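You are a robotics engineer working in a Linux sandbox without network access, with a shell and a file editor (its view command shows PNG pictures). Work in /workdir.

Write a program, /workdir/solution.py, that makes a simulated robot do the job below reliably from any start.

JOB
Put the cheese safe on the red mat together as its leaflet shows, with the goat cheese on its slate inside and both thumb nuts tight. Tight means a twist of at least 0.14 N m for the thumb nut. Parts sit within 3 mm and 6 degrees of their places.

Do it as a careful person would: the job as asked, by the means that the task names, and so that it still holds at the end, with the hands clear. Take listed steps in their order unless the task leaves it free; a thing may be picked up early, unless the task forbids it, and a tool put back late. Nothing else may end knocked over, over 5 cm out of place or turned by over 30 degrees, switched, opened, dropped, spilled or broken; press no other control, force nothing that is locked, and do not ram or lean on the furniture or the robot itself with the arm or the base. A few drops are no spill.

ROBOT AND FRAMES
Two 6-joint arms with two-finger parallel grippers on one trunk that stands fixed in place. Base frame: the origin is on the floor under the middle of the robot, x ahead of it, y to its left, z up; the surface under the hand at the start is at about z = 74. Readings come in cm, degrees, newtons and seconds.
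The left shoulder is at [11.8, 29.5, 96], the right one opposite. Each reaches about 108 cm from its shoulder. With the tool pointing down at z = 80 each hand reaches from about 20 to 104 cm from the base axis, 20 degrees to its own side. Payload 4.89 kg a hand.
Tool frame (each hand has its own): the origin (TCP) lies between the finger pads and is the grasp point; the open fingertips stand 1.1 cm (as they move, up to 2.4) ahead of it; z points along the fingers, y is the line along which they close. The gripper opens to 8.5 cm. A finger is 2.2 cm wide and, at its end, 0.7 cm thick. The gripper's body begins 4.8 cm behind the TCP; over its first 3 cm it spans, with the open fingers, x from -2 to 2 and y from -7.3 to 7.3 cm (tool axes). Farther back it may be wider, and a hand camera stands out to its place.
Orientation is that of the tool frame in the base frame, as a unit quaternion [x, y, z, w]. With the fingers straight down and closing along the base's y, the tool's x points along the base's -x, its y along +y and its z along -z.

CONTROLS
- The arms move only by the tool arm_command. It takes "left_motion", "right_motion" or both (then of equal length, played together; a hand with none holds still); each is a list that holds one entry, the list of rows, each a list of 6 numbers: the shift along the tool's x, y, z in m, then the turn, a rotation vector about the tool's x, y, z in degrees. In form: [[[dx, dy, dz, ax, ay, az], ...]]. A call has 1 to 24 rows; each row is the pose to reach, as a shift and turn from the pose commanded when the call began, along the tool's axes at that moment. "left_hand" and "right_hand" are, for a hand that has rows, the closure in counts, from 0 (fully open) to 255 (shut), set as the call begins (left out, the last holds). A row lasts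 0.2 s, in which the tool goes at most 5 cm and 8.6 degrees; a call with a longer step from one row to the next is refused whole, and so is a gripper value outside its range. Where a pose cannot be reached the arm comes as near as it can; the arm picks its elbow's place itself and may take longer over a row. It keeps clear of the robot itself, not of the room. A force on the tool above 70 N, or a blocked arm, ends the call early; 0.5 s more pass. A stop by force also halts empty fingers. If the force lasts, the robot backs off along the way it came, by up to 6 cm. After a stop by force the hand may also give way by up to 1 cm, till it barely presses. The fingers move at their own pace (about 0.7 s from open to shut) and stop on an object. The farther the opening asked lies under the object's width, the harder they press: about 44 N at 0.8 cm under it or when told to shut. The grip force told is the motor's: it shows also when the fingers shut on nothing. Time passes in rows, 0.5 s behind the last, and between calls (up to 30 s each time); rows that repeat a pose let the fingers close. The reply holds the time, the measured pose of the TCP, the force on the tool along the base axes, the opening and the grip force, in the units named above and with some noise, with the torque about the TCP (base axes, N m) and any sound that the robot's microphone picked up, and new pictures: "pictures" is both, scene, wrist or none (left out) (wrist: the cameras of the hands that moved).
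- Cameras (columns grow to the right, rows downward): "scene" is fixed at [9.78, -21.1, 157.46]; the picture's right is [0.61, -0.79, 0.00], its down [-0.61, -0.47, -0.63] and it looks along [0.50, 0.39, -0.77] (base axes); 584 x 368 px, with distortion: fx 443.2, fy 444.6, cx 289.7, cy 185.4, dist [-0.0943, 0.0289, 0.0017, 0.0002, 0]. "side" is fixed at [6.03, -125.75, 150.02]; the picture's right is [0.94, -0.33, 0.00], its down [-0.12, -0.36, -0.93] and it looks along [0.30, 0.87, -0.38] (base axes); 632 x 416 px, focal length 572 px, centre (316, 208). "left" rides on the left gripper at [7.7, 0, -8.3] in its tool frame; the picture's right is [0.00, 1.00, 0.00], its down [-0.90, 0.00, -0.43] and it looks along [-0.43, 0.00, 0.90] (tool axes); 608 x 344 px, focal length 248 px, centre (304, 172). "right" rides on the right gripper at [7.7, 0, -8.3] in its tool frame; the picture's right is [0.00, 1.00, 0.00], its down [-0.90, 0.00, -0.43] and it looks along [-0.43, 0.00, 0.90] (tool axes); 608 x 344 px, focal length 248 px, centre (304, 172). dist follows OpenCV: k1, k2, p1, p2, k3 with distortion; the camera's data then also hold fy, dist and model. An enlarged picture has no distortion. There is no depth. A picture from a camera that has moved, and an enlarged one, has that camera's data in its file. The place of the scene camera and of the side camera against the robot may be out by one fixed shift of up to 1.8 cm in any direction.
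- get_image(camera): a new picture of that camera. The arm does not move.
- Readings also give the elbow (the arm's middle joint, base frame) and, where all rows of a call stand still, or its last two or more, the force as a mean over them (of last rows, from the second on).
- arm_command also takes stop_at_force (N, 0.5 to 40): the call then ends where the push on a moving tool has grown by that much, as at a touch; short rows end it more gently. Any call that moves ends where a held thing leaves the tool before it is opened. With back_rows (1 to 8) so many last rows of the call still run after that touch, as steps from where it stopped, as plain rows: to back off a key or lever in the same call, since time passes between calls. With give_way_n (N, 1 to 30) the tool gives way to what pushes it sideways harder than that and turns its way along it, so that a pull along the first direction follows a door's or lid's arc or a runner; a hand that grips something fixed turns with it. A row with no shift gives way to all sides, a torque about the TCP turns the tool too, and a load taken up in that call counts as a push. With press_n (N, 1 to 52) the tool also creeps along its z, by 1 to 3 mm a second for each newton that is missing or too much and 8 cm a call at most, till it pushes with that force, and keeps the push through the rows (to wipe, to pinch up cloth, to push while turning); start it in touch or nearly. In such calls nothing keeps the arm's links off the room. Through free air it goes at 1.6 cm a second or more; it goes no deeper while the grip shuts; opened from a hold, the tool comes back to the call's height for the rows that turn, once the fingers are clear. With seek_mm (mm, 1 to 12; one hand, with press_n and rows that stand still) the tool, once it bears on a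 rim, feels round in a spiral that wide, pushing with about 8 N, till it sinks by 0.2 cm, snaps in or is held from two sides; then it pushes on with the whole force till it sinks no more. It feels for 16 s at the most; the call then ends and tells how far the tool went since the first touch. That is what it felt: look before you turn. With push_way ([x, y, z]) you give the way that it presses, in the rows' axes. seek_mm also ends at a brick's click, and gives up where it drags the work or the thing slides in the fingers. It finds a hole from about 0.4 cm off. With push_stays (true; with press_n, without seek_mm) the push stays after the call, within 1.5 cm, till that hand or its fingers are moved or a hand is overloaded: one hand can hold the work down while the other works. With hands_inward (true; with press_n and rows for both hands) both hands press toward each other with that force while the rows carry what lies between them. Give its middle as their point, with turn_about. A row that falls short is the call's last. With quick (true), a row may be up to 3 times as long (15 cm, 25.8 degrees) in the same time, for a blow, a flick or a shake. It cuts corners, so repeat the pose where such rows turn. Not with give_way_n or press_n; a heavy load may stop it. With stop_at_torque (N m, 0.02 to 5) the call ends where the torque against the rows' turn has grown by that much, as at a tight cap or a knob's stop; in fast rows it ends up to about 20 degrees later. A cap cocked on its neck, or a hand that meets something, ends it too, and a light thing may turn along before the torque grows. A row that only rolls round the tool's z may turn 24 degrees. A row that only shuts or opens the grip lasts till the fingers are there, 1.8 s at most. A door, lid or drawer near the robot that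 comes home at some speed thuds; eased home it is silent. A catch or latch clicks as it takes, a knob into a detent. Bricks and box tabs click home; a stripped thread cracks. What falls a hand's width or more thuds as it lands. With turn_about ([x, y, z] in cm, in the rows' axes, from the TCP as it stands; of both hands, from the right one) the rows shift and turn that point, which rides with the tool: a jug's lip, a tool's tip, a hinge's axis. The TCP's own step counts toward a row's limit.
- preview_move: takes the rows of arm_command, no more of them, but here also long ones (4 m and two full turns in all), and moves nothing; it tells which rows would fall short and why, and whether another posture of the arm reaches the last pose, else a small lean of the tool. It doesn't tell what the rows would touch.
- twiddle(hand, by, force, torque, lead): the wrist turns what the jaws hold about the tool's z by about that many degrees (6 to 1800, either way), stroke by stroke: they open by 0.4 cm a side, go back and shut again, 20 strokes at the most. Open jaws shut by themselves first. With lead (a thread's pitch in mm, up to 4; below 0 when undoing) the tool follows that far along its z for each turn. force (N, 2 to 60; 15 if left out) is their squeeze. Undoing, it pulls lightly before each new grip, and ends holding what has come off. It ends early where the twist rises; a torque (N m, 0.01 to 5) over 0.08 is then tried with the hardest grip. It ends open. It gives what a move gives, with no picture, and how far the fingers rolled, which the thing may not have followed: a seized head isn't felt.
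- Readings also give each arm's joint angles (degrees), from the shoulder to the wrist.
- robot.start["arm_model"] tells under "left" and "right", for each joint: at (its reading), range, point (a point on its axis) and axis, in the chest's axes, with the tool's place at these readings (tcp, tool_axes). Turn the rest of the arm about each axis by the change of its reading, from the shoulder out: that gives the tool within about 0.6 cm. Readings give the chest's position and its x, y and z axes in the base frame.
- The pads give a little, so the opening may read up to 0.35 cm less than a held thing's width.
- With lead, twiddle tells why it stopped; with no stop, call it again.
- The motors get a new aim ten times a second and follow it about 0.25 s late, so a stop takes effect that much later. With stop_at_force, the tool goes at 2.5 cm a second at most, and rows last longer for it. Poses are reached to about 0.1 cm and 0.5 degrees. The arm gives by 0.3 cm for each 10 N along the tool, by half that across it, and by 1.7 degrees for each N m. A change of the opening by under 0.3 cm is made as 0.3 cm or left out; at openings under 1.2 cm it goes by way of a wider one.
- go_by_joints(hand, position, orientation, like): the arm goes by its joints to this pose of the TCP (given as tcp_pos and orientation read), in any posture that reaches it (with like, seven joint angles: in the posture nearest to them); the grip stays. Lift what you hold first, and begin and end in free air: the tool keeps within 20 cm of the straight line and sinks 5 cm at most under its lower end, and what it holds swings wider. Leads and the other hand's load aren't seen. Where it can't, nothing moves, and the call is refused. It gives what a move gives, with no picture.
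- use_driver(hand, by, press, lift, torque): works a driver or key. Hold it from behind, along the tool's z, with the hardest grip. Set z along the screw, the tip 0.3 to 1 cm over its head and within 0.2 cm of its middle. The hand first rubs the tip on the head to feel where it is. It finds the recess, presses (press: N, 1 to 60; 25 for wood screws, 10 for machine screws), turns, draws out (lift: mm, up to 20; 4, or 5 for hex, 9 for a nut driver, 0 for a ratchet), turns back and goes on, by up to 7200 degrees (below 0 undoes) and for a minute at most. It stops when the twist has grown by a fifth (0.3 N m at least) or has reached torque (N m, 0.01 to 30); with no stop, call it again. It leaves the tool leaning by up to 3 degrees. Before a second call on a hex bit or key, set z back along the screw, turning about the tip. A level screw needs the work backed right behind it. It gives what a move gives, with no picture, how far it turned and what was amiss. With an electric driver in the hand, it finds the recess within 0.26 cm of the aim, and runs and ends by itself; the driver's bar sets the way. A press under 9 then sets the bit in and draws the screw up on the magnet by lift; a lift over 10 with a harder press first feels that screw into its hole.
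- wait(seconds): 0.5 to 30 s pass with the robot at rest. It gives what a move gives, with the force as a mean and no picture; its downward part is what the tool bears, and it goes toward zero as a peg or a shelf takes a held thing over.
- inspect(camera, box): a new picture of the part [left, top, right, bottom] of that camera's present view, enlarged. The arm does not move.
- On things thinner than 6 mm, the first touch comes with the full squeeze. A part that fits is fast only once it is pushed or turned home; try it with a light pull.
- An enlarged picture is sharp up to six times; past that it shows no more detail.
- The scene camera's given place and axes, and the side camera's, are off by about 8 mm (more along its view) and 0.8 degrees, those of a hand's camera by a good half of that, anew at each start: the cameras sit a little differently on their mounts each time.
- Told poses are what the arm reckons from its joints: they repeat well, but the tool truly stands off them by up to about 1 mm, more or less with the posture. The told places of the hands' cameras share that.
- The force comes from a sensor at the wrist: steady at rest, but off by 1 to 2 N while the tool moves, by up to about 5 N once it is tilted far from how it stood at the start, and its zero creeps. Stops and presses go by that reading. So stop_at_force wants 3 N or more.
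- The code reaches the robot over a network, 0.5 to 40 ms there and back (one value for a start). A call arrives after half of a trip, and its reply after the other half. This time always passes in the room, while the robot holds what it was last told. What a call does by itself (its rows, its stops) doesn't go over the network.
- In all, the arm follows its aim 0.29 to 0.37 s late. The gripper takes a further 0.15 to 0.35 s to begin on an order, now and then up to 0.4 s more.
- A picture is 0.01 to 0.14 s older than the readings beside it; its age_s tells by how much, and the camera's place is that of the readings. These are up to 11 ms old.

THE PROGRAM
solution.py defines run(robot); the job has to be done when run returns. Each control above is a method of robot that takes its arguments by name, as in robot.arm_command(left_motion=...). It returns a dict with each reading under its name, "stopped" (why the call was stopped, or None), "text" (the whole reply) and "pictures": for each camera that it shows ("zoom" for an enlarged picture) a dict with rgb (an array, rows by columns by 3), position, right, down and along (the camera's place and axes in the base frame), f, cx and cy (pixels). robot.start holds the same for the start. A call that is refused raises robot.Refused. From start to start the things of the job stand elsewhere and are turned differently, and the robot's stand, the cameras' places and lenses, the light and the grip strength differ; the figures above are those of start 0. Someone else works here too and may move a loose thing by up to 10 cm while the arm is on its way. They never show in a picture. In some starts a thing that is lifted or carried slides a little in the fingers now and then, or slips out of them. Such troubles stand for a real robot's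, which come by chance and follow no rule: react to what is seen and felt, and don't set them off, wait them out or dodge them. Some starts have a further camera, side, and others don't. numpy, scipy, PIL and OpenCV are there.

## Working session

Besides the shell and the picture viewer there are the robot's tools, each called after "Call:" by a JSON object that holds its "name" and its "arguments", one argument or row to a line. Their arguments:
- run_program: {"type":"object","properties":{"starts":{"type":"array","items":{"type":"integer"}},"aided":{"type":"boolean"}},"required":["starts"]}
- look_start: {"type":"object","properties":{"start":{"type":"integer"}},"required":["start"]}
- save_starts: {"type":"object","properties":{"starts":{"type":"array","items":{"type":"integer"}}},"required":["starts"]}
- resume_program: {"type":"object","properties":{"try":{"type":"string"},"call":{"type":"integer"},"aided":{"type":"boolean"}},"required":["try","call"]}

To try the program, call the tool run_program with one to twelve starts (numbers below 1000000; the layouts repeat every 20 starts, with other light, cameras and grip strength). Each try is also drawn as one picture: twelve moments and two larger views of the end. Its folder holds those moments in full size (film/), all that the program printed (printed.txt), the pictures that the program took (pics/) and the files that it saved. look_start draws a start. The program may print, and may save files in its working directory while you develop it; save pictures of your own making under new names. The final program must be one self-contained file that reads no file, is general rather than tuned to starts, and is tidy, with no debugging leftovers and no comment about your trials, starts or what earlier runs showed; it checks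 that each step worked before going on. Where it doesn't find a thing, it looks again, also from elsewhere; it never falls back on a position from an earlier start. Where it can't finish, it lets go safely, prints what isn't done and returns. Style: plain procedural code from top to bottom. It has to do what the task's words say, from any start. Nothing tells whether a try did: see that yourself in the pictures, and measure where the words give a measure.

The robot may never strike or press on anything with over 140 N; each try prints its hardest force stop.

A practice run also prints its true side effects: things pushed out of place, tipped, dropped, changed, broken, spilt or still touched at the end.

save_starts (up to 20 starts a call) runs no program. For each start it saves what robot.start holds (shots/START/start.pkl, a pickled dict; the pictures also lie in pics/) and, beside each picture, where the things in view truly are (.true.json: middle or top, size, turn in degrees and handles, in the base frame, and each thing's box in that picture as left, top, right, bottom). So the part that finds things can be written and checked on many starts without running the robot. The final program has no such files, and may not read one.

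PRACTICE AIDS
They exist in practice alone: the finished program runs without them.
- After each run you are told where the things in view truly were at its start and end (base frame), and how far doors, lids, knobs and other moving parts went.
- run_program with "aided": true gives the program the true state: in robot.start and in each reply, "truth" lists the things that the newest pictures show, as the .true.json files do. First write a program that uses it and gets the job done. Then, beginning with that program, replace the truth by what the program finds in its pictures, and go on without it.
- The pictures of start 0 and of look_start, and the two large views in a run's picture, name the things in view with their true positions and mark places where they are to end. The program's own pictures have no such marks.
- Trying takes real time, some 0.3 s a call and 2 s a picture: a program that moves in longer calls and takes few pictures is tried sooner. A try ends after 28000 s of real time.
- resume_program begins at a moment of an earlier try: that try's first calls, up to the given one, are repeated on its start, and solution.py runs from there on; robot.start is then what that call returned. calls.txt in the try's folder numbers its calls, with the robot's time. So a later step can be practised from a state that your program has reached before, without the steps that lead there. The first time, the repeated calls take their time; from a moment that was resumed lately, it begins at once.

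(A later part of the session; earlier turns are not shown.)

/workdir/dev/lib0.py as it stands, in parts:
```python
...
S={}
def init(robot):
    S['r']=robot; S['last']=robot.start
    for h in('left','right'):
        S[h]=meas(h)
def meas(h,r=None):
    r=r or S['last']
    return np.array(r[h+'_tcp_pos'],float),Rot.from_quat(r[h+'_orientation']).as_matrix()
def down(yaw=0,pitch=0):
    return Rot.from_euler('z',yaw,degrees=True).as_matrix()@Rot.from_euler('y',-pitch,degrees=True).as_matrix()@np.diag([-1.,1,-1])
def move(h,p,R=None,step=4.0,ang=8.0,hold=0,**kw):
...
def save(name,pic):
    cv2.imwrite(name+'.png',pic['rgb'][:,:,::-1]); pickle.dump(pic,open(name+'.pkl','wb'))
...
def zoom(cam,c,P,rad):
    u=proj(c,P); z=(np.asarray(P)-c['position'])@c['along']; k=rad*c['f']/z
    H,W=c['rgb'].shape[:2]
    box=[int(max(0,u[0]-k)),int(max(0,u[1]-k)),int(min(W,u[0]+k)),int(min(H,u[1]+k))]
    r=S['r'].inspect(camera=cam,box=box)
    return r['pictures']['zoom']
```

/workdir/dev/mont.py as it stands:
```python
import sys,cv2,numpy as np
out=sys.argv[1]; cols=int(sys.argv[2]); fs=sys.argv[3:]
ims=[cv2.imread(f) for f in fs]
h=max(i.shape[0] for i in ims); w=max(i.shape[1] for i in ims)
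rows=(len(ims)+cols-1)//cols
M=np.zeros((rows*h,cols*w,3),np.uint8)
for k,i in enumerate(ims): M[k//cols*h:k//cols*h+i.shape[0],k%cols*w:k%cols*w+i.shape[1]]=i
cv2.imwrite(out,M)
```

View /tmp/m.png

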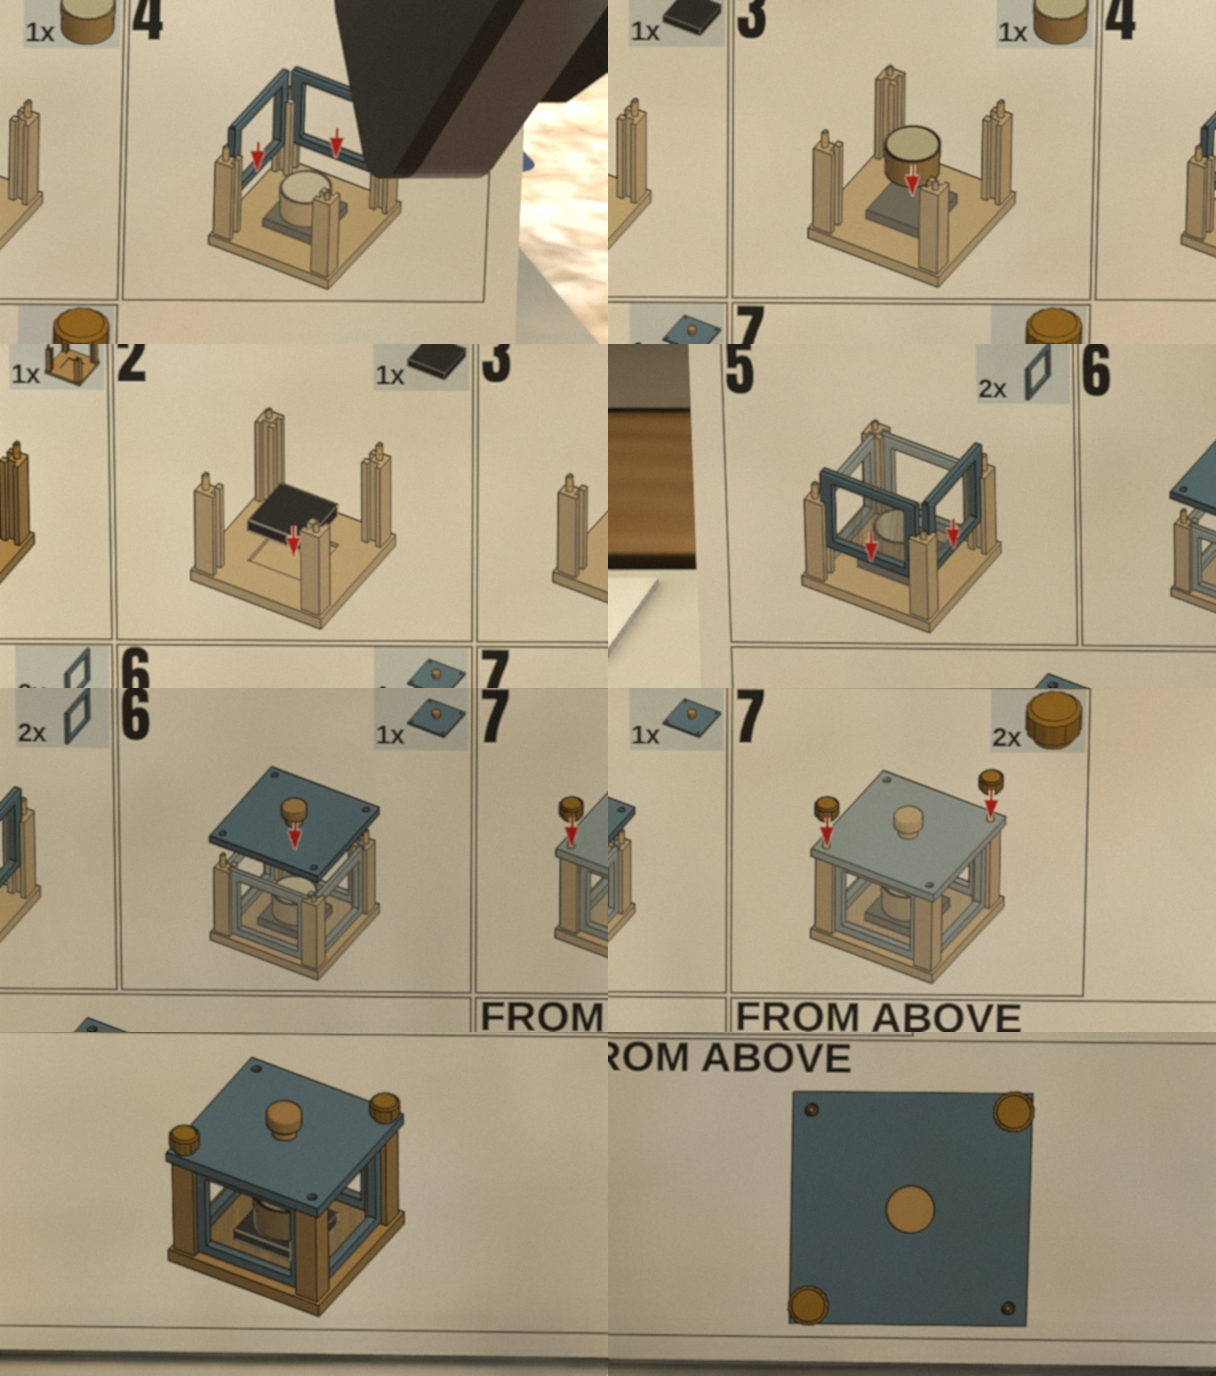

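View /tmp/m2.png

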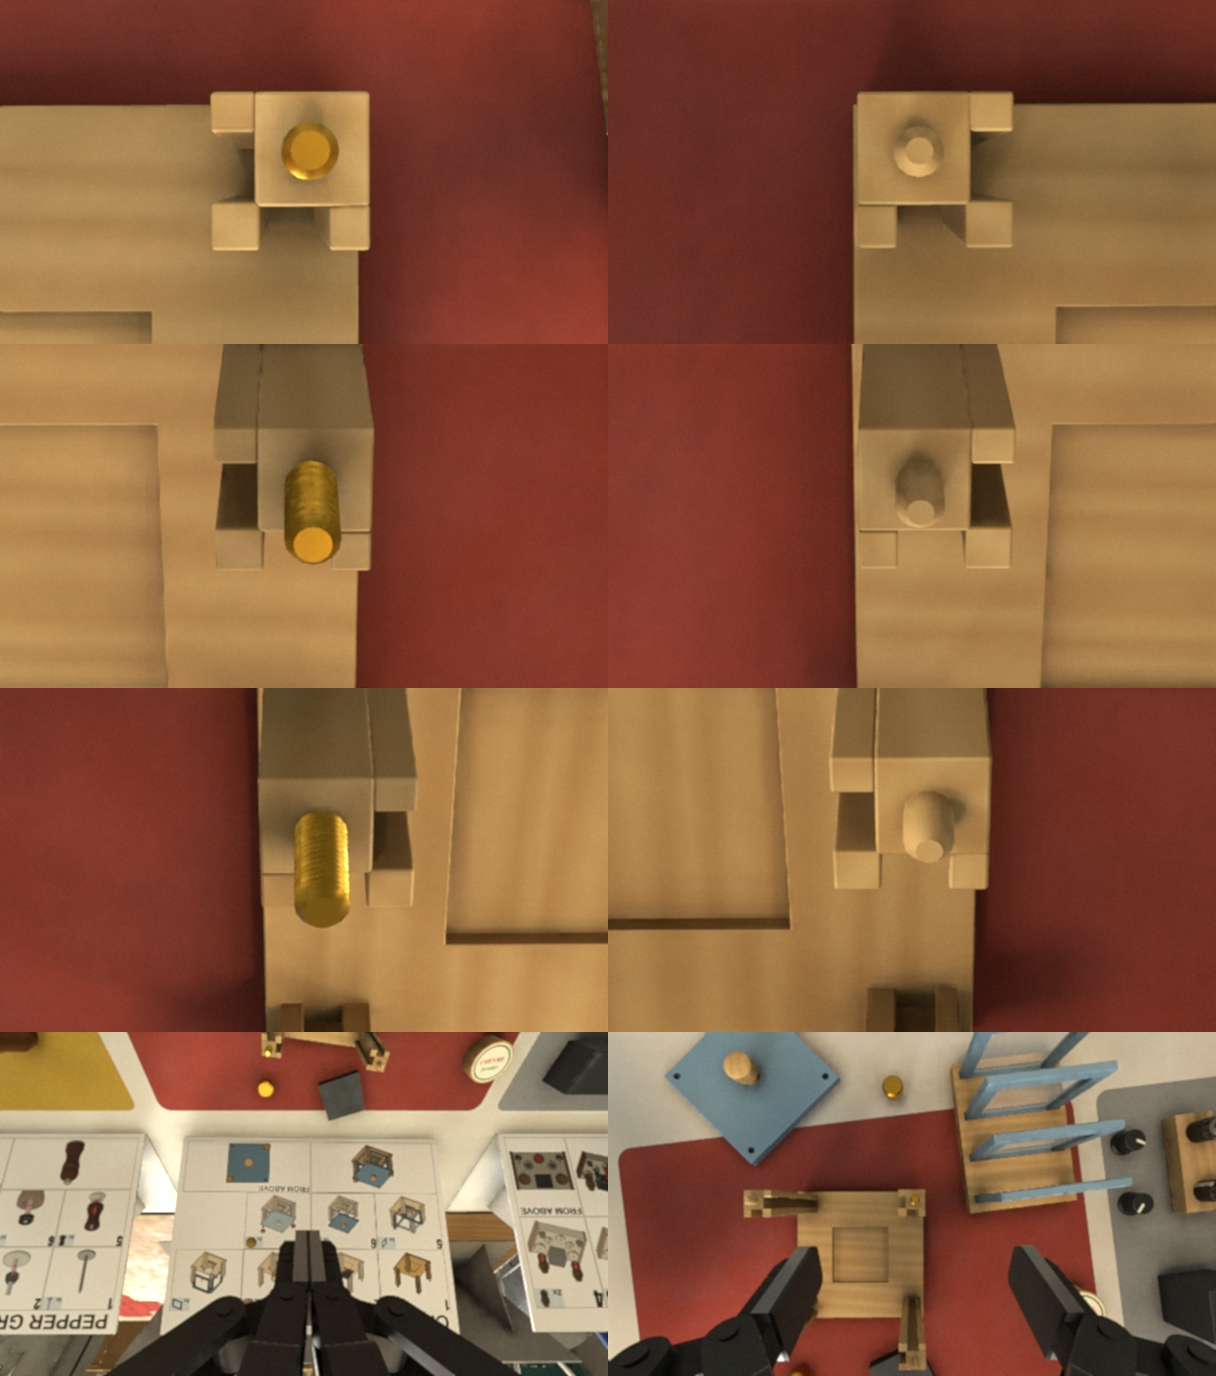

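```bash
cd /workdir; python3 - <<'E'
import pickle,numpy as np
from scipy.spatial.transform import Rotation as Rot
np.set_printoptions(precision=3,suppress=True,linewidth=200)
for s in range(20):
    st=pickle.load(open(f'shots/{s}/start.pkl','rb'))
    o=''
    for h in('left','right'):
        c=st['pictures'][h]; R=Rot.from_quat(st[h+'_orientation']).as_matrix()
        o+=f" {c['rgb'].shape} f={c['f']} {c['cx']} {c['cy']} {c.get('dist')} {R.T@(c['position']-st[h+'_tcp_pos'])} {R.T@c['along']}"
    print(s,o)
from PIL import Image
W=Image.new('RGB',(608*3,344*4))
for i,s in enumerate([1,3,8,10,11,12,13,14,16,17,18,19]):
    W.paste(Image.open(f'/workdir/shots/{s}/pics/000_right.png'),((i%3)*608,(i//3)*344))
W.save(f'/tmp/m.png')
E
```

```text
0  (344, 608, 3) f=248.5 304.0 172.0 None [ 7.75   0.011 -8.29 ] [-0.431  0.     0.902] (344, 608, 3) f=248.5 304.0 172.0 None [ 7.71 -0.13 -8.36] [-0.431  0.     0.902]
1  (344, 608, 3) f=248.5 304.0 172.0 None [ 7.74 -0.04 -8.3 ] [-0.43   0.001  0.903] (344, 608, 3) f=248.5 304.0 172.0 None [ 7.62 -0.13 -8.37] [-0.43   0.002  0.903]
2  (344, 608, 3) f=248.5 304.0 172.0 None [ 7.72 -0.04 -8.28] [-0.432  0.     0.902] (344, 608, 3) f=248.5 304.0 172.0 None [ 7.54 -0.08 -8.37] [-0.431 -0.     0.902]
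3  (344, 608, 3) f=248.5 304.0 172.0 None [ 7.76  0.   -8.29] [-0.432  0.001  0.902] (344, 608, 3) f=248.5 304.0 172.0 None [ 7.66 -0.16 -8.43] [-0.431  0.001  0.902]
4  (344, 608, 3) f=248.5 304.0 172.0 None [ 7.75 -0.01 -8.3 ] [-0.43  -0.001  0.903] (344, 608, 3) f=248.5 304.0 172.0 None [ 7.63 -0.09 -8.38] [-0.43   0.001  0.903]
5  (344, 608, 3) f=248.5 304.0 172.0 None [ 7.64  0.02 -8.31] [-0.431 -0.     0.902] (344, 608, 3) f=248.5 304.0 172.0 None [ 7.693  0.12  -8.395] [-0.43   0.001  0.903]
6  (344, 608, 3) f=248.5 304.0 172.0 None [ 7.63  0.06 -8.32] [-0.429  0.     0.903] (344, 608, 3) f=248.5 304.0 172.0 None [ 7.757  0.13  -8.385] [-0.43  -0.     0.903]
7  (344, 608, 3) f=248.5 304.0 172.0 None [ 7.59   0.015 -8.3  ] [-0.43  -0.002  0.902] (344, 608, 3) f=248.5 304.0 172.0 None [ 7.727  0.17  -8.405] [-0.432 -0.001  0.902]
8  (344, 608, 3) f=248.5 304.0 172.0 None [ 7.69 -0.1  -8.3 ] [-0.43   0.     0.903] (344, 608, 3) f=248.5 304.0 172.0 None [ 7.513  0.02  -8.405] [-0.429  0.001  0.903]
9  (344, 608, 3) f=248.5 304.0 172.0 None [ 7.68  0.07 -8.33] [-0.431 -0.001  0.902] (344, 608, 3) f=248.5 304.0 172.0 None [ 7.86 -0.03 -8.39] [-0.431  0.     0.902]
10  (344, 608, 3) f=248.5 304.0 172.0 None [ 7.74   0.072 -8.31 ] [-0.43  -0.001  0.903] (344, 608, 3) f=248.5 304.0 172.0 None [ 7.82 -0.06 -8.4 ] [-0.43  -0.001  0.903]
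11  (344, 608, 3) f=248.5 304.0 172.0 None [ 7.59  0.05 -8.3 ] [-0.43  -0.002  0.903] (344, 608, 3) f=248.5 304.0 172.0 None [ 7.75  0.13 -8.42] [-0.43  -0.002  0.903]
12  (344, 608, 3) f=248.5 304.0 172.0 None [ 7.747 -0.005 -8.275] [-0.431 -0.001  0.903] (344, 608, 3) f=248.5 304.0 172.0 None [ 7.66  -0.105 -8.38 ] [-0.43  -0.001  0.903]
13  (344, 608, 3) f=248.5 304.0 172.0 None [ 7.58   0.031 -7.91 ] [-0.431 -0.     0.903] (344, 608, 3) f=248.5 304.0 172.0 None [ 7.804 -0.089 -8.396] [-0.429 -0.001  0.903]
14  (344, 608, 3) f=248.5 304.0 172.0 None [ 7.78 -0.01 -8.29] [-0.43   0.002  0.903] (344, 608, 3) f=248.5 304.0 172.0 None [ 7.73 -0.16 -8.41] [-0.43   0.001  0.903]
15  (344, 608, 3) f=248.5 304.0 172.0 None [ 7.68  0.05 -8.27] [-0.43  -0.001  0.903] (344, 608, 3) f=248.5 304.0 172.0 None [ 7.82  -0.034 -8.36 ] [-0.429 -0.     0.903]
16  (344, 608, 3) f=248.5 304.0 172.0 None [ 7.77 -0.02 -8.3 ] [-0.431  0.001  0.902] (344, 608, 3) f=248.5 304.0 172.0 None [ 7.647 -0.13  -8.365] [-0.431  0.     0.902]
17  (344, 608, 3) f=248.5 304.0 172.0 None [ 7.64   0.045 -8.28 ] [-0.43   0.001  0.903] (344, 608, 3) f=248.5 304.0 172.0 None [ 7.79   0.056 -8.36 ] [-0.43   0.002  0.903]
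18  (344, 608, 3) f=248.5 304.0 172.0 None [ 7.737  0.009 -8.305] [-0.43   0.     0.903] (344, 608, 3) f=248.5 304.0 172.0 None [ 7.73 -0.14 -8.34] [-0.43  -0.     0.903]
19  (344, 608, 3) f=248.5 304.0 172.0 None [ 7.65   0.055 -8.3  ] [-0.43   0.001  0.903] (344, 608, 3) f=248.5 304.0 172.0 None [ 7.81  0.03 -8.38] [-0.43   0.001  0.903]
```

View /tmp/m.png

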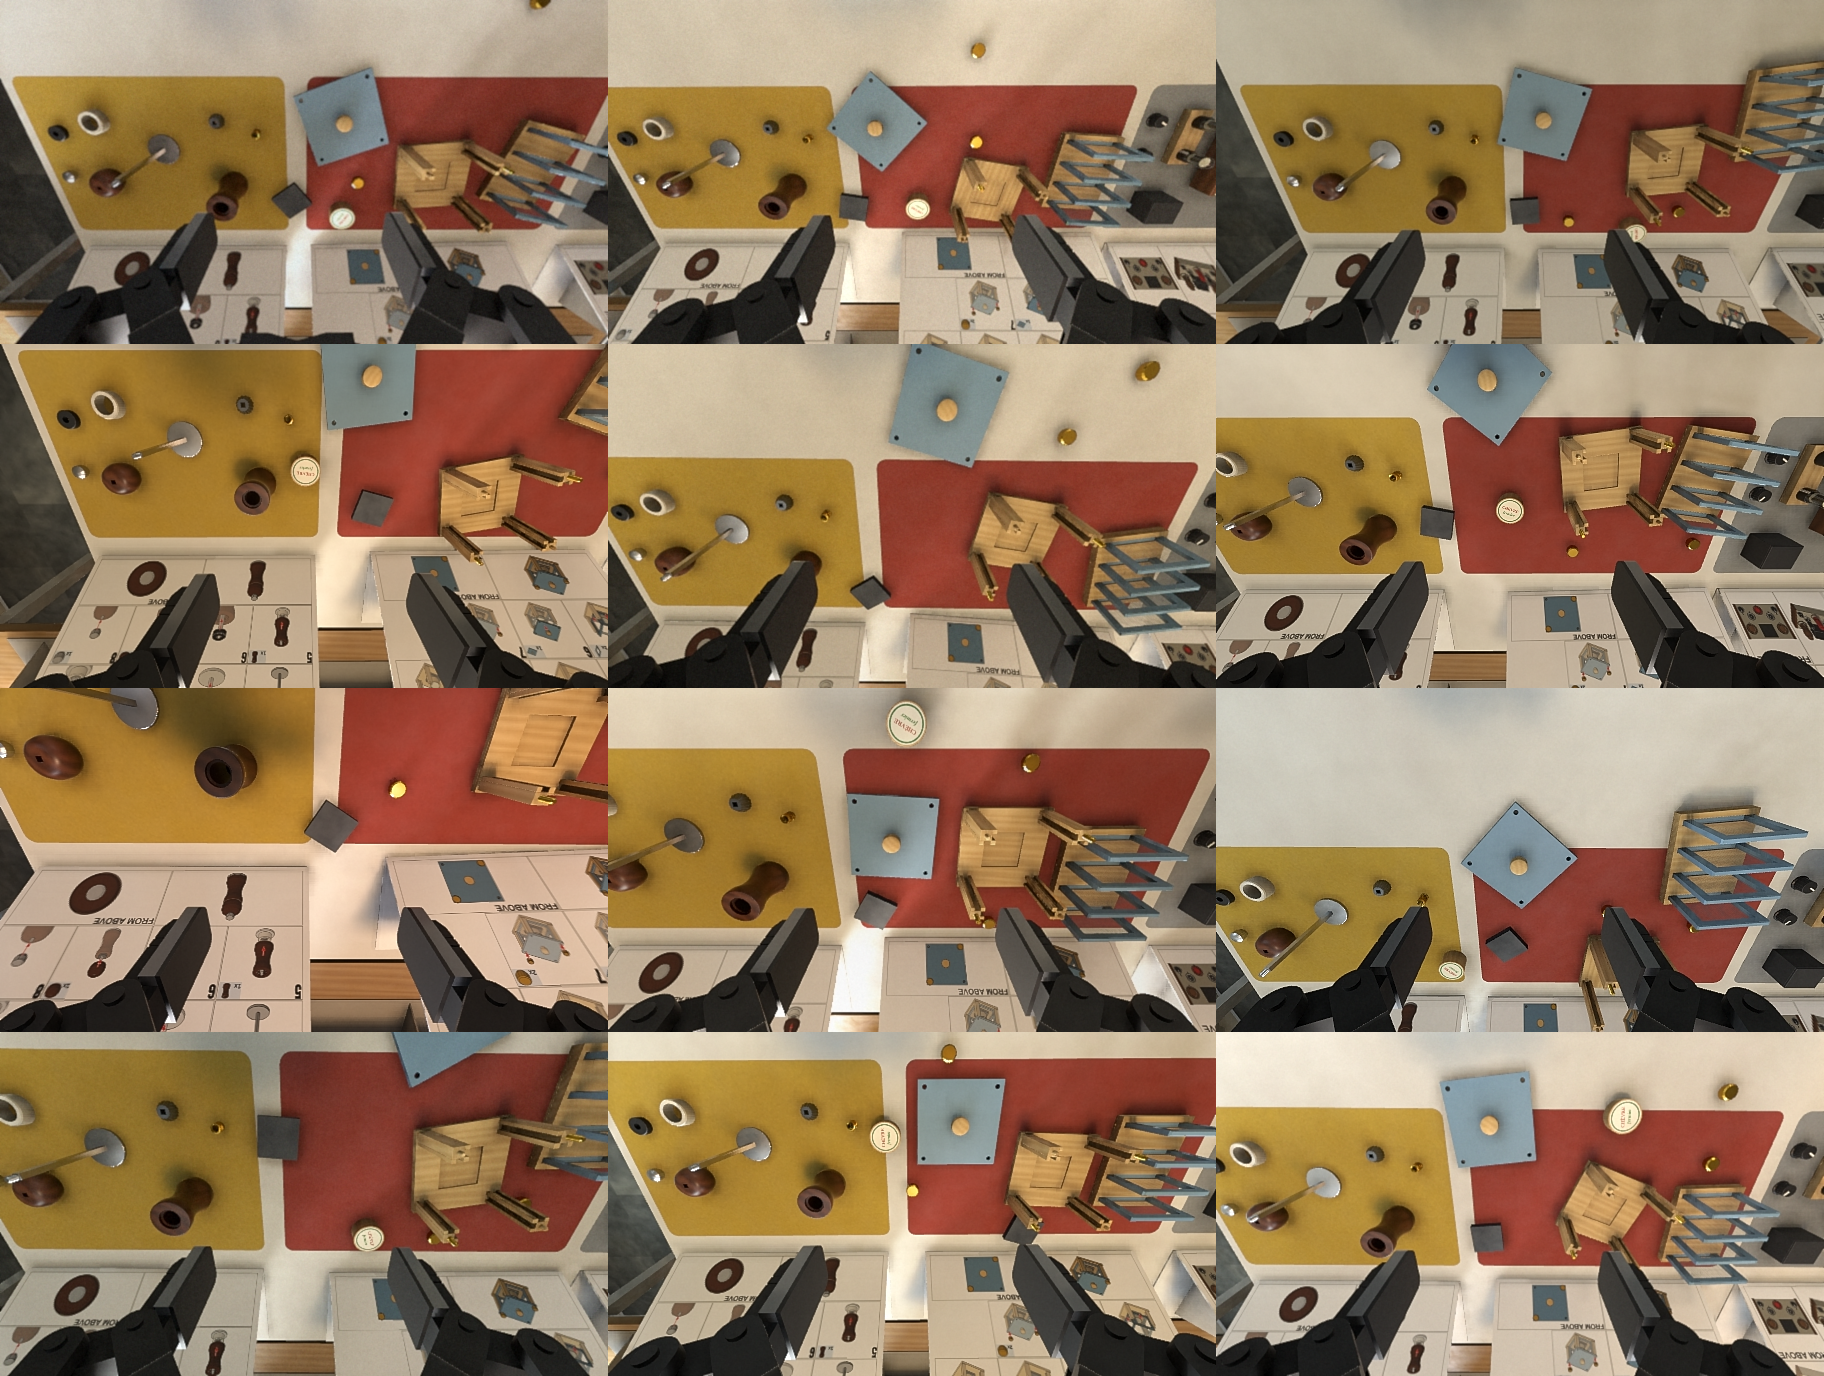

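```bash
cd /workdir; cat >> dev/lib0.py <<'E'
def aim(h,P,dist,yaw,tilt):
    R=down(yaw,tilt-25.54)
    ax=R@np.array([-0.4311,0,0.9023]); C=np.array(P)-ax*dist
    return C-R@np.array([7.7,0,-8.3]),R
def rec(name,h,r,cam=None):
    c=dict(r['pictures'][cam or h]); c['reading']={k:v for k,v in r.items() if k not in('pictures','text')}; c['hand']=h
    save(name,c); return c
def zrec(name,h,c,P,rad):
    z=zoom(h,c,P,rad); z=dict(z); z['reading']=c['reading']; z['hand']=h; save(name,z)
def yawto(h,p,yaw,tilt=0,**kw):
    y0=S.get('yaw'+h,0)
    p0=S[h][0]
    n=int(abs(yaw-y0)//120)+1
    for i in range(1,n+1):
        r=move(h,p0+(np.array(p)-p0)*i/n,down(y0+(yaw-y0)*i/n,tilt),**(kw if i==n else {}))
    S['yaw'+h]=yaw
    return r
E
cat dev/lib0.py > solution.py; cat >> solution.py <<'E'
def view(h,name,P,dist,yaw,tilt,zr=None):
    p,R=aim(h,P,dist,yaw,tilt)
    z=max(S[h][0][2],p[2],96)
    move(h,[*S[h][0][:2],z]); yawto(h,[*p[:2],z],yaw,tilt-25.54)
    r=move(h,p,R,hold=4,pictures='wrist'); c=rec(name,h,r)
    Rm=meas(h)[1]
    print(name,np.round(meas(h)[0]-p,2),np.round(Rot.from_matrix(Rm@R.T).as_rotvec(degrees=True),2),np.round(Rm.T@(c['position']-meas(h)[0]),3),r[h+'_joint angles'])
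    if zr: zrec(name+'z',h,c,P,zr)
def run(robot):
    init(robot)
    h='right'; k=0
    for yaw in(-7,83,173,-7,-97):
        for dist,tilt in((24,25.5),(33,12)):
            view(h,f'fr{k}',[59.1,4.6,81],dist,yaw,tilt,9); k+=1
    k=0
    for yaw in(-97,-7,83,173):
        for dist,tilt in((22,25.5),(28,5)):
            view(h,f'ro{k}',[39.5,-4.3,75],dist,yaw,tilt,8); k+=1
    for k,yaw in enumerate((170,90,0)):
        view(h,f'nu{k}',[42.5,10,75],28,yaw,25.5,2.5)
    for k,yaw in enumerate((0,60,-40)):
        view(h,f'pa{k}',[46.6,21.6,81],24,yaw,25.5,8)
    for k,yaw in enumerate((-40,0,60)):
        view(h,f'sl{k}',[72.5,7.5,75],28,yaw,15.5,4.5)
    move(h,[*S[h][0][:2],100]); yawto(h,[36,-25,100],0)
    yawto(h,[30,-25,82],0)
    for g in(0,60,120,180,220,255):
        r=move(h,S[h][0],hold=7,right_hand=g,pictures='wrist'); c=rec(f'fi{g}',h,r)
        print(g,r['right_opening'])
        z=robot.inspect(camera=h,box=[160,170,448,333])['pictures']['zoom']; z['reading']=c['reading']; z['hand']=h; save(f'fi{g}z',z)
    move(h,[40,-40,100],right_hand=0)
    h='left'; k=0
    for yaw in(-7,83,-7,-97,-187):
        for dist,tilt in((24,25.5),(33,12)):
            view(h,f'lfr{k}',[59.1,4.6,81],dist,yaw,tilt,9); k+=1
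    for k,yaw in enumerate((-90,0,60)):
        view(h,f'ch{k}',[67.3,25.4,76],26,yaw,25.5,4)
    for k,yaw in enumerate((90,0,-90)):
        view(h,f'lpa{k}',[50.8,21.6,81],22,yaw,25.5,8)
E
```

```text
(no output)
```

Call:
{"name": "run_program", "arguments": {
  "starts": [0],
  "aided": true
}}

```text
start 0: the program ran to its end; ended at 253 s after 189 calls; force stops 0; side effects: none; picture: runs/004_start0/film.png
truly, at the start (base frame, cm): cheese safe frame middle [59.1, 4.6, 79.7], turned -97.0 degrees; cheese slate middle [72.5, 7.5, 74.6], turned 19.0 degrees; goat cheese box middle [67.3, 25.4, 75.4], turned 100.0 degrees; gauze panel middle [42.4, 21.6, 78.7], turned -90.0 degrees; gauze panel middle [46.6, 21.6, 78.7], turned -90.0 degrees; gauze panel middle [50.8, 21.6, 78.7], turned -90.0 degrees; gauze panel middle [55.0, 21.6, 78.7], turned -90.0 degrees; cheese safe roof middle [39.5, -4.3, 75.6], turned -142.0 degrees; thumb nut middle [42.5, 10.0, 74.8], turned 132.0 degrees; thumb nut middle [71.2, -3.4, 74.8], turned 21.0 degrees; small valve middle [51.0, 40.0, 77.7], turned -125.0 degrees; small valve middle [57.0, 40.0, 77.7], turned -40.0 degrees; valve amplifier middle [57.5, 55.0, 78.3], turned -90.0 degrees; short valve holder middle [54.0, 40.0, 74.8], turned -90.0 degrees; control knob middle [51.0, 33.7, 74.9], turned -30.0 degrees; transformer cover middle [68.0, 38.5, 76.3], turned -90.0 degrees
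truly, at the end (base frame, cm): cheese safe frame middle [59.1, 4.6, 79.7], turned -97.0 degrees; cheese slate middle [72.5, 7.5, 74.6], turned 19.0 degrees; goat cheese box middle [67.3, 25.4, 75.4], turned 100.0 degrees; gauze panel middle [42.4, 21.6, 78.7], turned -90.0 degrees; gauze panel middle [46.6, 21.6, 78.7], turned -90.0 degrees; gauze panel middle [50.8, 21.6, 78.7], turned -90.0 degrees; gauze panel middle [55.0, 21.6, 78.7], turned -90.0 degrees; cheese safe roof middle [39.5, -4.3, 75.6], turned -142.0 degrees; thumb nut middle [42.5, 10.0, 74.8], turned 132.0 degrees; thumb nut middle [71.2, -3.4, 74.8], turned 21.0 degrees; panel holder middle [48.7, 21.6, 74.8], turned -90.0 degrees; control knob middle [51.0, 33.7, 74.9], turned -30.0 degrees; control knob middle [57.5, 33.7, 74.9], turned -130.0 degrees; small valve middle [51.0, 40.0, 77.7], turned -125.0 degrees; small valve middle [57.0, 40.0, 77.7], turned -40.0 degrees; short valve holder middle [54.0, 40.0, 74.8], turned -90.0 degrees
  0.03] [ 0.   -0.04  0.11] [ 7.7   -0.105 -8.37 ] [48.7, 36.7, 0.0, 70.4, 107.1, 90.0, 48.6]
pa1 [ 0.07 -0.02 -0.01] [ 0.08  0.14 -0.25] [ 7.85  -0.026 -8.364] [46.6, 35.0, 0.0, 73.3, 108.2, 89.8, -13.1]
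pa2 [ 0.06 -0.02 -0.01] [-0.03 -0.03  0.01] [ 7.641 -0.118 -8.34 ] [49.2, 39.2, 0.0, 66.1, 105.3, 90.0, 89.2]
sl0 [0.04 0.02 0.  ] [-0.24 -0.07  0.23] [ 7.635 -0.14  -8.359] [25.6, 52.5, 0.0, 44.7, 93.0, 81.1, 65.1]
sl1 [ 0.02 -0.03 -0.02] [ 0.01 -0.06  0.11] [ 7.748 -0.096 -8.363] [26.5, 55.8, 0.0, 37.3, 84.0, 85.6, 26.0]
sl2 [-0.03 -0.   -0.01] [-0.08 -0.16 -0.17] [ 7.84  -0.04  -8.363] [28.4, 56.3, 0.0, 36.3, 84.2, 95.3, -31.0]
0 8.53
60 6.51
120 4.51
180 2.51
220 1.11
255 0.0
lfr0 [-0.07  0.06 -0.02] [-0.01 -0.15  0.  ] [ 7.738 -0.024 -8.335] [23.9, 21.7, 0.0, 93.9, 115.7, 90.0, 16.9]
lfr1 [-0.07 -0.   -0.01] [ 0.2   0.03 -0.07] [ 7.751e+00 -4.000e-03 -8.280e+00] [22.3, 26.3, 0.0, 70.8, 83.9, 86.6, 14.9]
lfr2 [-0.05 -0.   -0.03] [ 0.12 -0.09 -0.13] [ 7.706  0.061 -8.302] [25.6, 26.3, 0.0, 87.1, 113.5, 90.2, 108.5]
lfr3 [-0.01 -0.05 -0.03] [ 0.12  0.06 -0.03] [ 7.684  0.085 -8.323] [19.5, 18.8, 0.0, 85.7, 107.5, 76.9, 102.8]
lfr4 [-0.09  0.04 -0.01] [-0.   -0.04  0.  ] [ 7.747e+00 -4.000e-03 -8.320e+00] [23.9, 21.7, 0.0, 93.9, 115.6, 90.0, 16.9]
lfr5 [-0.07 -0.01 -0.04] [ 0.1   0.15 -0.05] [ 7.757e+00 -1.000e-03 -8.299e+00] [22.3, 26.4, 0.0, 70.8, 83.9, 86.5, 14.8]
lfr6 [-0.05  0.03  0.  ] [-0.12  0.09  0.03] [ 7.709 -0.058 -8.301] [20.9, 23.1, 0.0, 91.8, 115.0, 89.9, -76.1]
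lfr7 [-0.06 -0.03  0.04] [-0.04 -0.16  0.12] [ 7.704 -0.027 -8.289] [26.9, 23.9, 0.0, 76.5, 95.8, 102.7, -69.4]
lfr8 [-0.04 -0.06  0.04] [-0.   -0.07  0.  ] [ 7.629 -0.038 -8.275] [22.7, 27.6, 0.0, 85.0, 112.7, 90.0, -164.3]
lfr9 [-0.04 -0.02 -0.03] [ 0.15  0.18 -0.03] [ 7.645 -0.028 -8.31 ] [24.5, 17.3, 0.0, 90.3, 120.4, 94.1, -162.9]
ch0 [-0.04  0.   -0.  ] [-0.04 -0.16 -0.  ] [ 7.69  -0.086 -8.31 ] [-0.3, 23.8, 0.0, 96.1, 120.1, 90.0, -90.3]
ch1 [-0.04  0.06 -0.01] [-0.   -0.15 -0.34] [ 7.753 -0.017 -8.316] [3.1, 20.7, 0.0, 100.6, 121.4, 90.0, 2.8]
ch2 [-0.02 -0.03  0.01] [ 0.13  0.04 -0.1 ] [ 7.71   0.049 -8.298] [6.0, 24.0, 0.0, 95.8, 119.6, 90.1, 65.9]
lpa0 [-0.05  0.04  0.04] [ 0.12 -0.24 -0.32] [ 7.679  0.081 -8.271] [10.8, 7.0, 0.0, 116.2, 123.4, 90.1, 100.6]
lpa1 [-0.06 -0.05  0.04] [ 0.11 -0.15 -0.11] [ 7.734  0.031 -8.285] [9.2, 4.0, 0.0, 119.5, 123.5, 90.1, 9.1]
lpa2 [0.   0.02 0.01] [-0.12  0.08 -0.16] [ 7.688 -0.053 -8.291] [6.5, 5.3, 0.0, 118.1, 123.3, 89.9, -83.7]
```

```bash
cd /workdir/runs/004_start0; head -26 printed.txt; python3 ../../dev/mont.py /tmp/m.png 3 fi0.png fi120.png fi220.png fi0z.png fi120z.png fi220z.png pa0z.png pa1z.png lpa0z.png sl0z.png ch0z.png nu1z.png ro0z.png fr0z.png fr3z.png; python3 - <<'E'
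import pickle,numpy as np,glob
from scipy.spatial.transform import Rotation as Rot
np.set_printoptions(precision=3,suppress=True,linewidth=200)
for n in [f'fr{i}' for i in range(10)]+[f'ro{i}' for i in range(8)]+[f'lfr{i}' for i in range(10)]:
    c=pickle.load(open(n+'.pkl','rb')); h=c['hand']; r=c['reading']
    R=Rot.from_quat(r[h+'_orientation']).as_matrix(); Rc=np.c_[c['right'],c['down'],c['along']]
    M=np.c_[[0,1,0],[-0.9023,0,-0.4311],[-0.4311,0,0.9023]]
    Rt=Rc@M.T
    print(n, c['position']-r[h+'_tcp_pos']-Rt@[7.7,0,-8.3], Rot.from_matrix(Rt@R.T).as_rotvec(degrees=True))
E
```

```text
fr0 [ 0.07  0.01 -0.01] [-0.12 -0.03  0.23] [ 7.709 -0.136 -8.371] [31.7, 29.9, 0.0, 81.4, 111.2, 90.1, 38.4]
fr1 [-0.04 -0.04  0.03] [ 0.21 -0.09  0.04] [ 7.691 -0.103 -8.348] [28.2, 33.3, 0.0, 60.6, 82.9, 82.1, 34.4]
fr2 [-0.02  0.02  0.04] [ 0.03 -0.17  0.03] [ 7.813  0.028 -8.361] [28.6, 29.4, 0.0, 82.2, 111.8, 90.2, -54.4]
fr3 [ 0.   -0.    0.02] [ 0.1  -0.26  0.01] [ 7.85   0.043 -8.337] [33.1, 33.7, 0.0, 60.5, 85.7, 100.4, -49.0]
fr4 [ 0.   -0.05 -0.01] [ 0.01  0.15 -0.22] [ 7.657  0.107 -8.395] [29.0, 34.4, 0.0, 74.1, 108.5, 90.0, -143.8]
fr5 [ 0.03 -0.03  0.01] [ 0.05  0.07 -0.16] [ 7.656  0.09  -8.378] [32.6, 25.9, 0.0, 77.5, 113.8, 98.6, -141.1]
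fr6 [ 0.06  0.01 -0.01] [-0.25 -0.25  0.35] [ 7.694 -0.138 -8.382] [31.7, 29.9, 0.0, 81.5, 111.4, 90.2, 38.5]
fr7 [-0.02 -0.02  0.06] [-0.03 -0.19  0.07] [ 7.736 -0.115 -8.401] [28.3, 33.4, 0.0, 60.3, 82.7, 82.3, 34.5]
fr8 [ 0.01 -0.03  0.04] [-0.2   0.01  0.19] [ 7.556 -0.027 -8.391] [32.0, 34.7, 0.0, 73.6, 108.2, 90.0, 128.8]
fr9 [-0.01 -0.04  0.07] [-0.12 -0.08  0.13] [ 7.577 -0.022 -8.42 ] [27.4, 25.0, 0.0, 78.0, 110.8, 79.0, 125.0]
ro0 [-0.02 -0.02  0.03] [0.21 0.07 0.03] [ 7.56  -0.017 -8.379] [34.4, 15.0, 0.0, 117.1, 132.1, 89.8, 131.4]
ro1 [ 0.04 -0.01  0.02] [ 0.1  -0.13 -0.03] [ 7.601 -0.015 -8.409] [21.9, 0.3, 0.0, 129.7, 140.4, 72.1, 120.5]
ro2 [ 0.02  0.   -0.  ] [0.23 0.06 0.  ] [ 7.706 -0.135 -8.363] [34.2, 12.2, 0.0, 121.0, 133.2, 89.8, 41.2]
ro3 [0.01 0.02 0.01] [ 0.03 -0.11  0.12] [ 7.723 -0.122 -8.338] [26.2, 15.6, 0.0, 103.1, 101.5, 79.0, 31.4]
ro4 [-0.   -0.05 -0.02] [ 0.05  0.16 -0.13] [ 7.813  0.034 -8.369] [31.2, 11.6, 0.0, 121.7, 133.2, 89.9, -51.6]
ro5 [ 0.01 -0.02 -0.04] [ 0.38 -0.1  -0.24] [ 7.827 -0.023 -8.344] [40.9, 18.5, 0.0, 99.8, 102.9, 103.4, -40.2]
ro6 [ 0.03 -0.01 -0.  ] [-0.22  0.05  0.12] [ 7.678  0.124 -8.378] [31.7, 14.6, 0.0, 117.6, 132.1, 90.2, -141.4]
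ro7 [-0.   -0.05 -0.01] [-0.06 -0.12  0.23] [ 7.735  0.135 -8.369] [42.0, 5.3, 0.0, 125.5, 144.6, 105.4, -133.0]
nu0 [ 0.01  0.04 -0.06] [-0.01 -0.19  0.02] [ 7.663  0.136 -8.39 ] [39.7, 26.8, 0.0, 90.2, 117.2, 90.1, -130.2]
nu1 [-0.02 -0.01 -0.02] [ 0.04 -0.    0.  ] [ 7.81  0.01 -8.38] [39.6, 20.1, 0.0, 100.1, 120.3, 90.0, -50.4]
nu2 [ 0.05 -0.01 -0.02] [ 0.   -0.04  0.11] [ 7.74  -0.135 -8.35 ] [45.6, 21.5, 0.0, 98.2, 119.7, 90.0, 45.5]
pa0 [ 0.02 -0.01  0.03] [ 0.   -0.04  0.11] [ 7.7   -0.105 -8.37 ] [48.7, 36.7, 0.0, 70.4, 107.1, 90.0, 48.6]
pa1 [ 0.07 -0.02 -0.01] [ 0.08  0.14 -0.25] [ 7.85  -0.026 -8.364] [46.6, 35.0, 0.0, 73.3, 108.2, 89.8, -13.1]
pa2 [ 0.06 -0.02 -0.01] [-0.03 -0.03  0.01] [ 7.641 -0.118 -8.34 ] [49.2, 39.2, 0.0, 66.1, 105.3, 90.0, 89.2]
sl0 [0.04 0.02 0.  ] [-0.24 -0.07  0.23] [ 7.635 -0.14  -8.359] [25.6, 52.5, 0.0, 44.7, 93.0, 81.1, 65.1]
sl1 [ 0.02 -0.03 -0.02] [ 0.01 -0.06  0.11] [ 7.748 -0.096 -8.363] [26.5, 55.8, 0.0, 37.3, 84.0, 85.6, 26.0]
fr0 [-0.031 -0.13   0.065] [-0.06   0.055  0.093]
fr1 [ 0.007 -0.112  0.044] [-0.052  0.003  0.027]
fr2 [-0.034 -0.126  0.046] [-0.129 -0.099  0.045]
fr3 [-0.048 -0.142  0.065] [-0.058 -0.04  -0.057]
fr4 [-0.037 -0.126  0.075] [-0.089 -0.14   0.09 ]
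fr5 [-0.055 -0.108  0.054] [-0.111 -0.104  0.08 ]
fr6 [-0.023 -0.137  0.071] [ 0.034  0.079 -0.04 ]
fr7 [-0.035 -0.112  0.102] [-0.024  0.057  0.054]
fr8 [-0.043 -0.126  0.079] [0.098 0.031 0.041]
fr9 [-0.025 -0.134  0.082] [ 0.06  -0.068  0.029]
ro0 [-0.028 -0.144  0.084] [-0.04  -0.007  0.042]
ro1 [-0.024 -0.125  0.066] [ 0.022 -0.014  0.06 ]
ro2 [-0.026 -0.133  0.058] [-0.042  0.039  0.053]
ro3 [-0.029 -0.118  0.041] [ 0.014  0.032 -0.002]
ro4 [-0.039 -0.121  0.057] [-0.094 -0.084  0.032]
ro5 [-0.011 -0.136  0.073] [-0.169  0.056  0.126]
ro6 [-0.022 -0.124  0.064] [ 0.009 -0.103  0.036]
ro7 [-0.011 -0.148  0.077] [-0.101  0.026 -0.074]
lfr0 [-0.046 -0.015  0.031] [-0.025  0.04   0.059]
lfr1 [-0.061 -0.001 -0.011] [-0.049  0.041  0.043]
lfr2 [-0.058 -0.003 -0.002] [-0.039 -0.094  0.08 ]
lfr3 [-0.064  0.017  0.012] [-0.087 -0.121  0.03 ]
lfr4 [-0.044 -0.003  0.024] [-0.07  -0.02   0.035]
lfr5 [-0.053  0.006  0.012] [-0.009 -0.005  0.018]
lfr6 [-0.037  0.013  0.001] [-0.015 -0.098  0.044]
lfr7 [-0.038  0.012 -0.01 ] [0.015 0.077 0.017]
lfr8 [-0.057  0.024 -0.037] [-0.084 -0.077  0.08 ]
lfr9 [-0.037  0.003 -0.013] [-0.108 -0.094  0.132]
```

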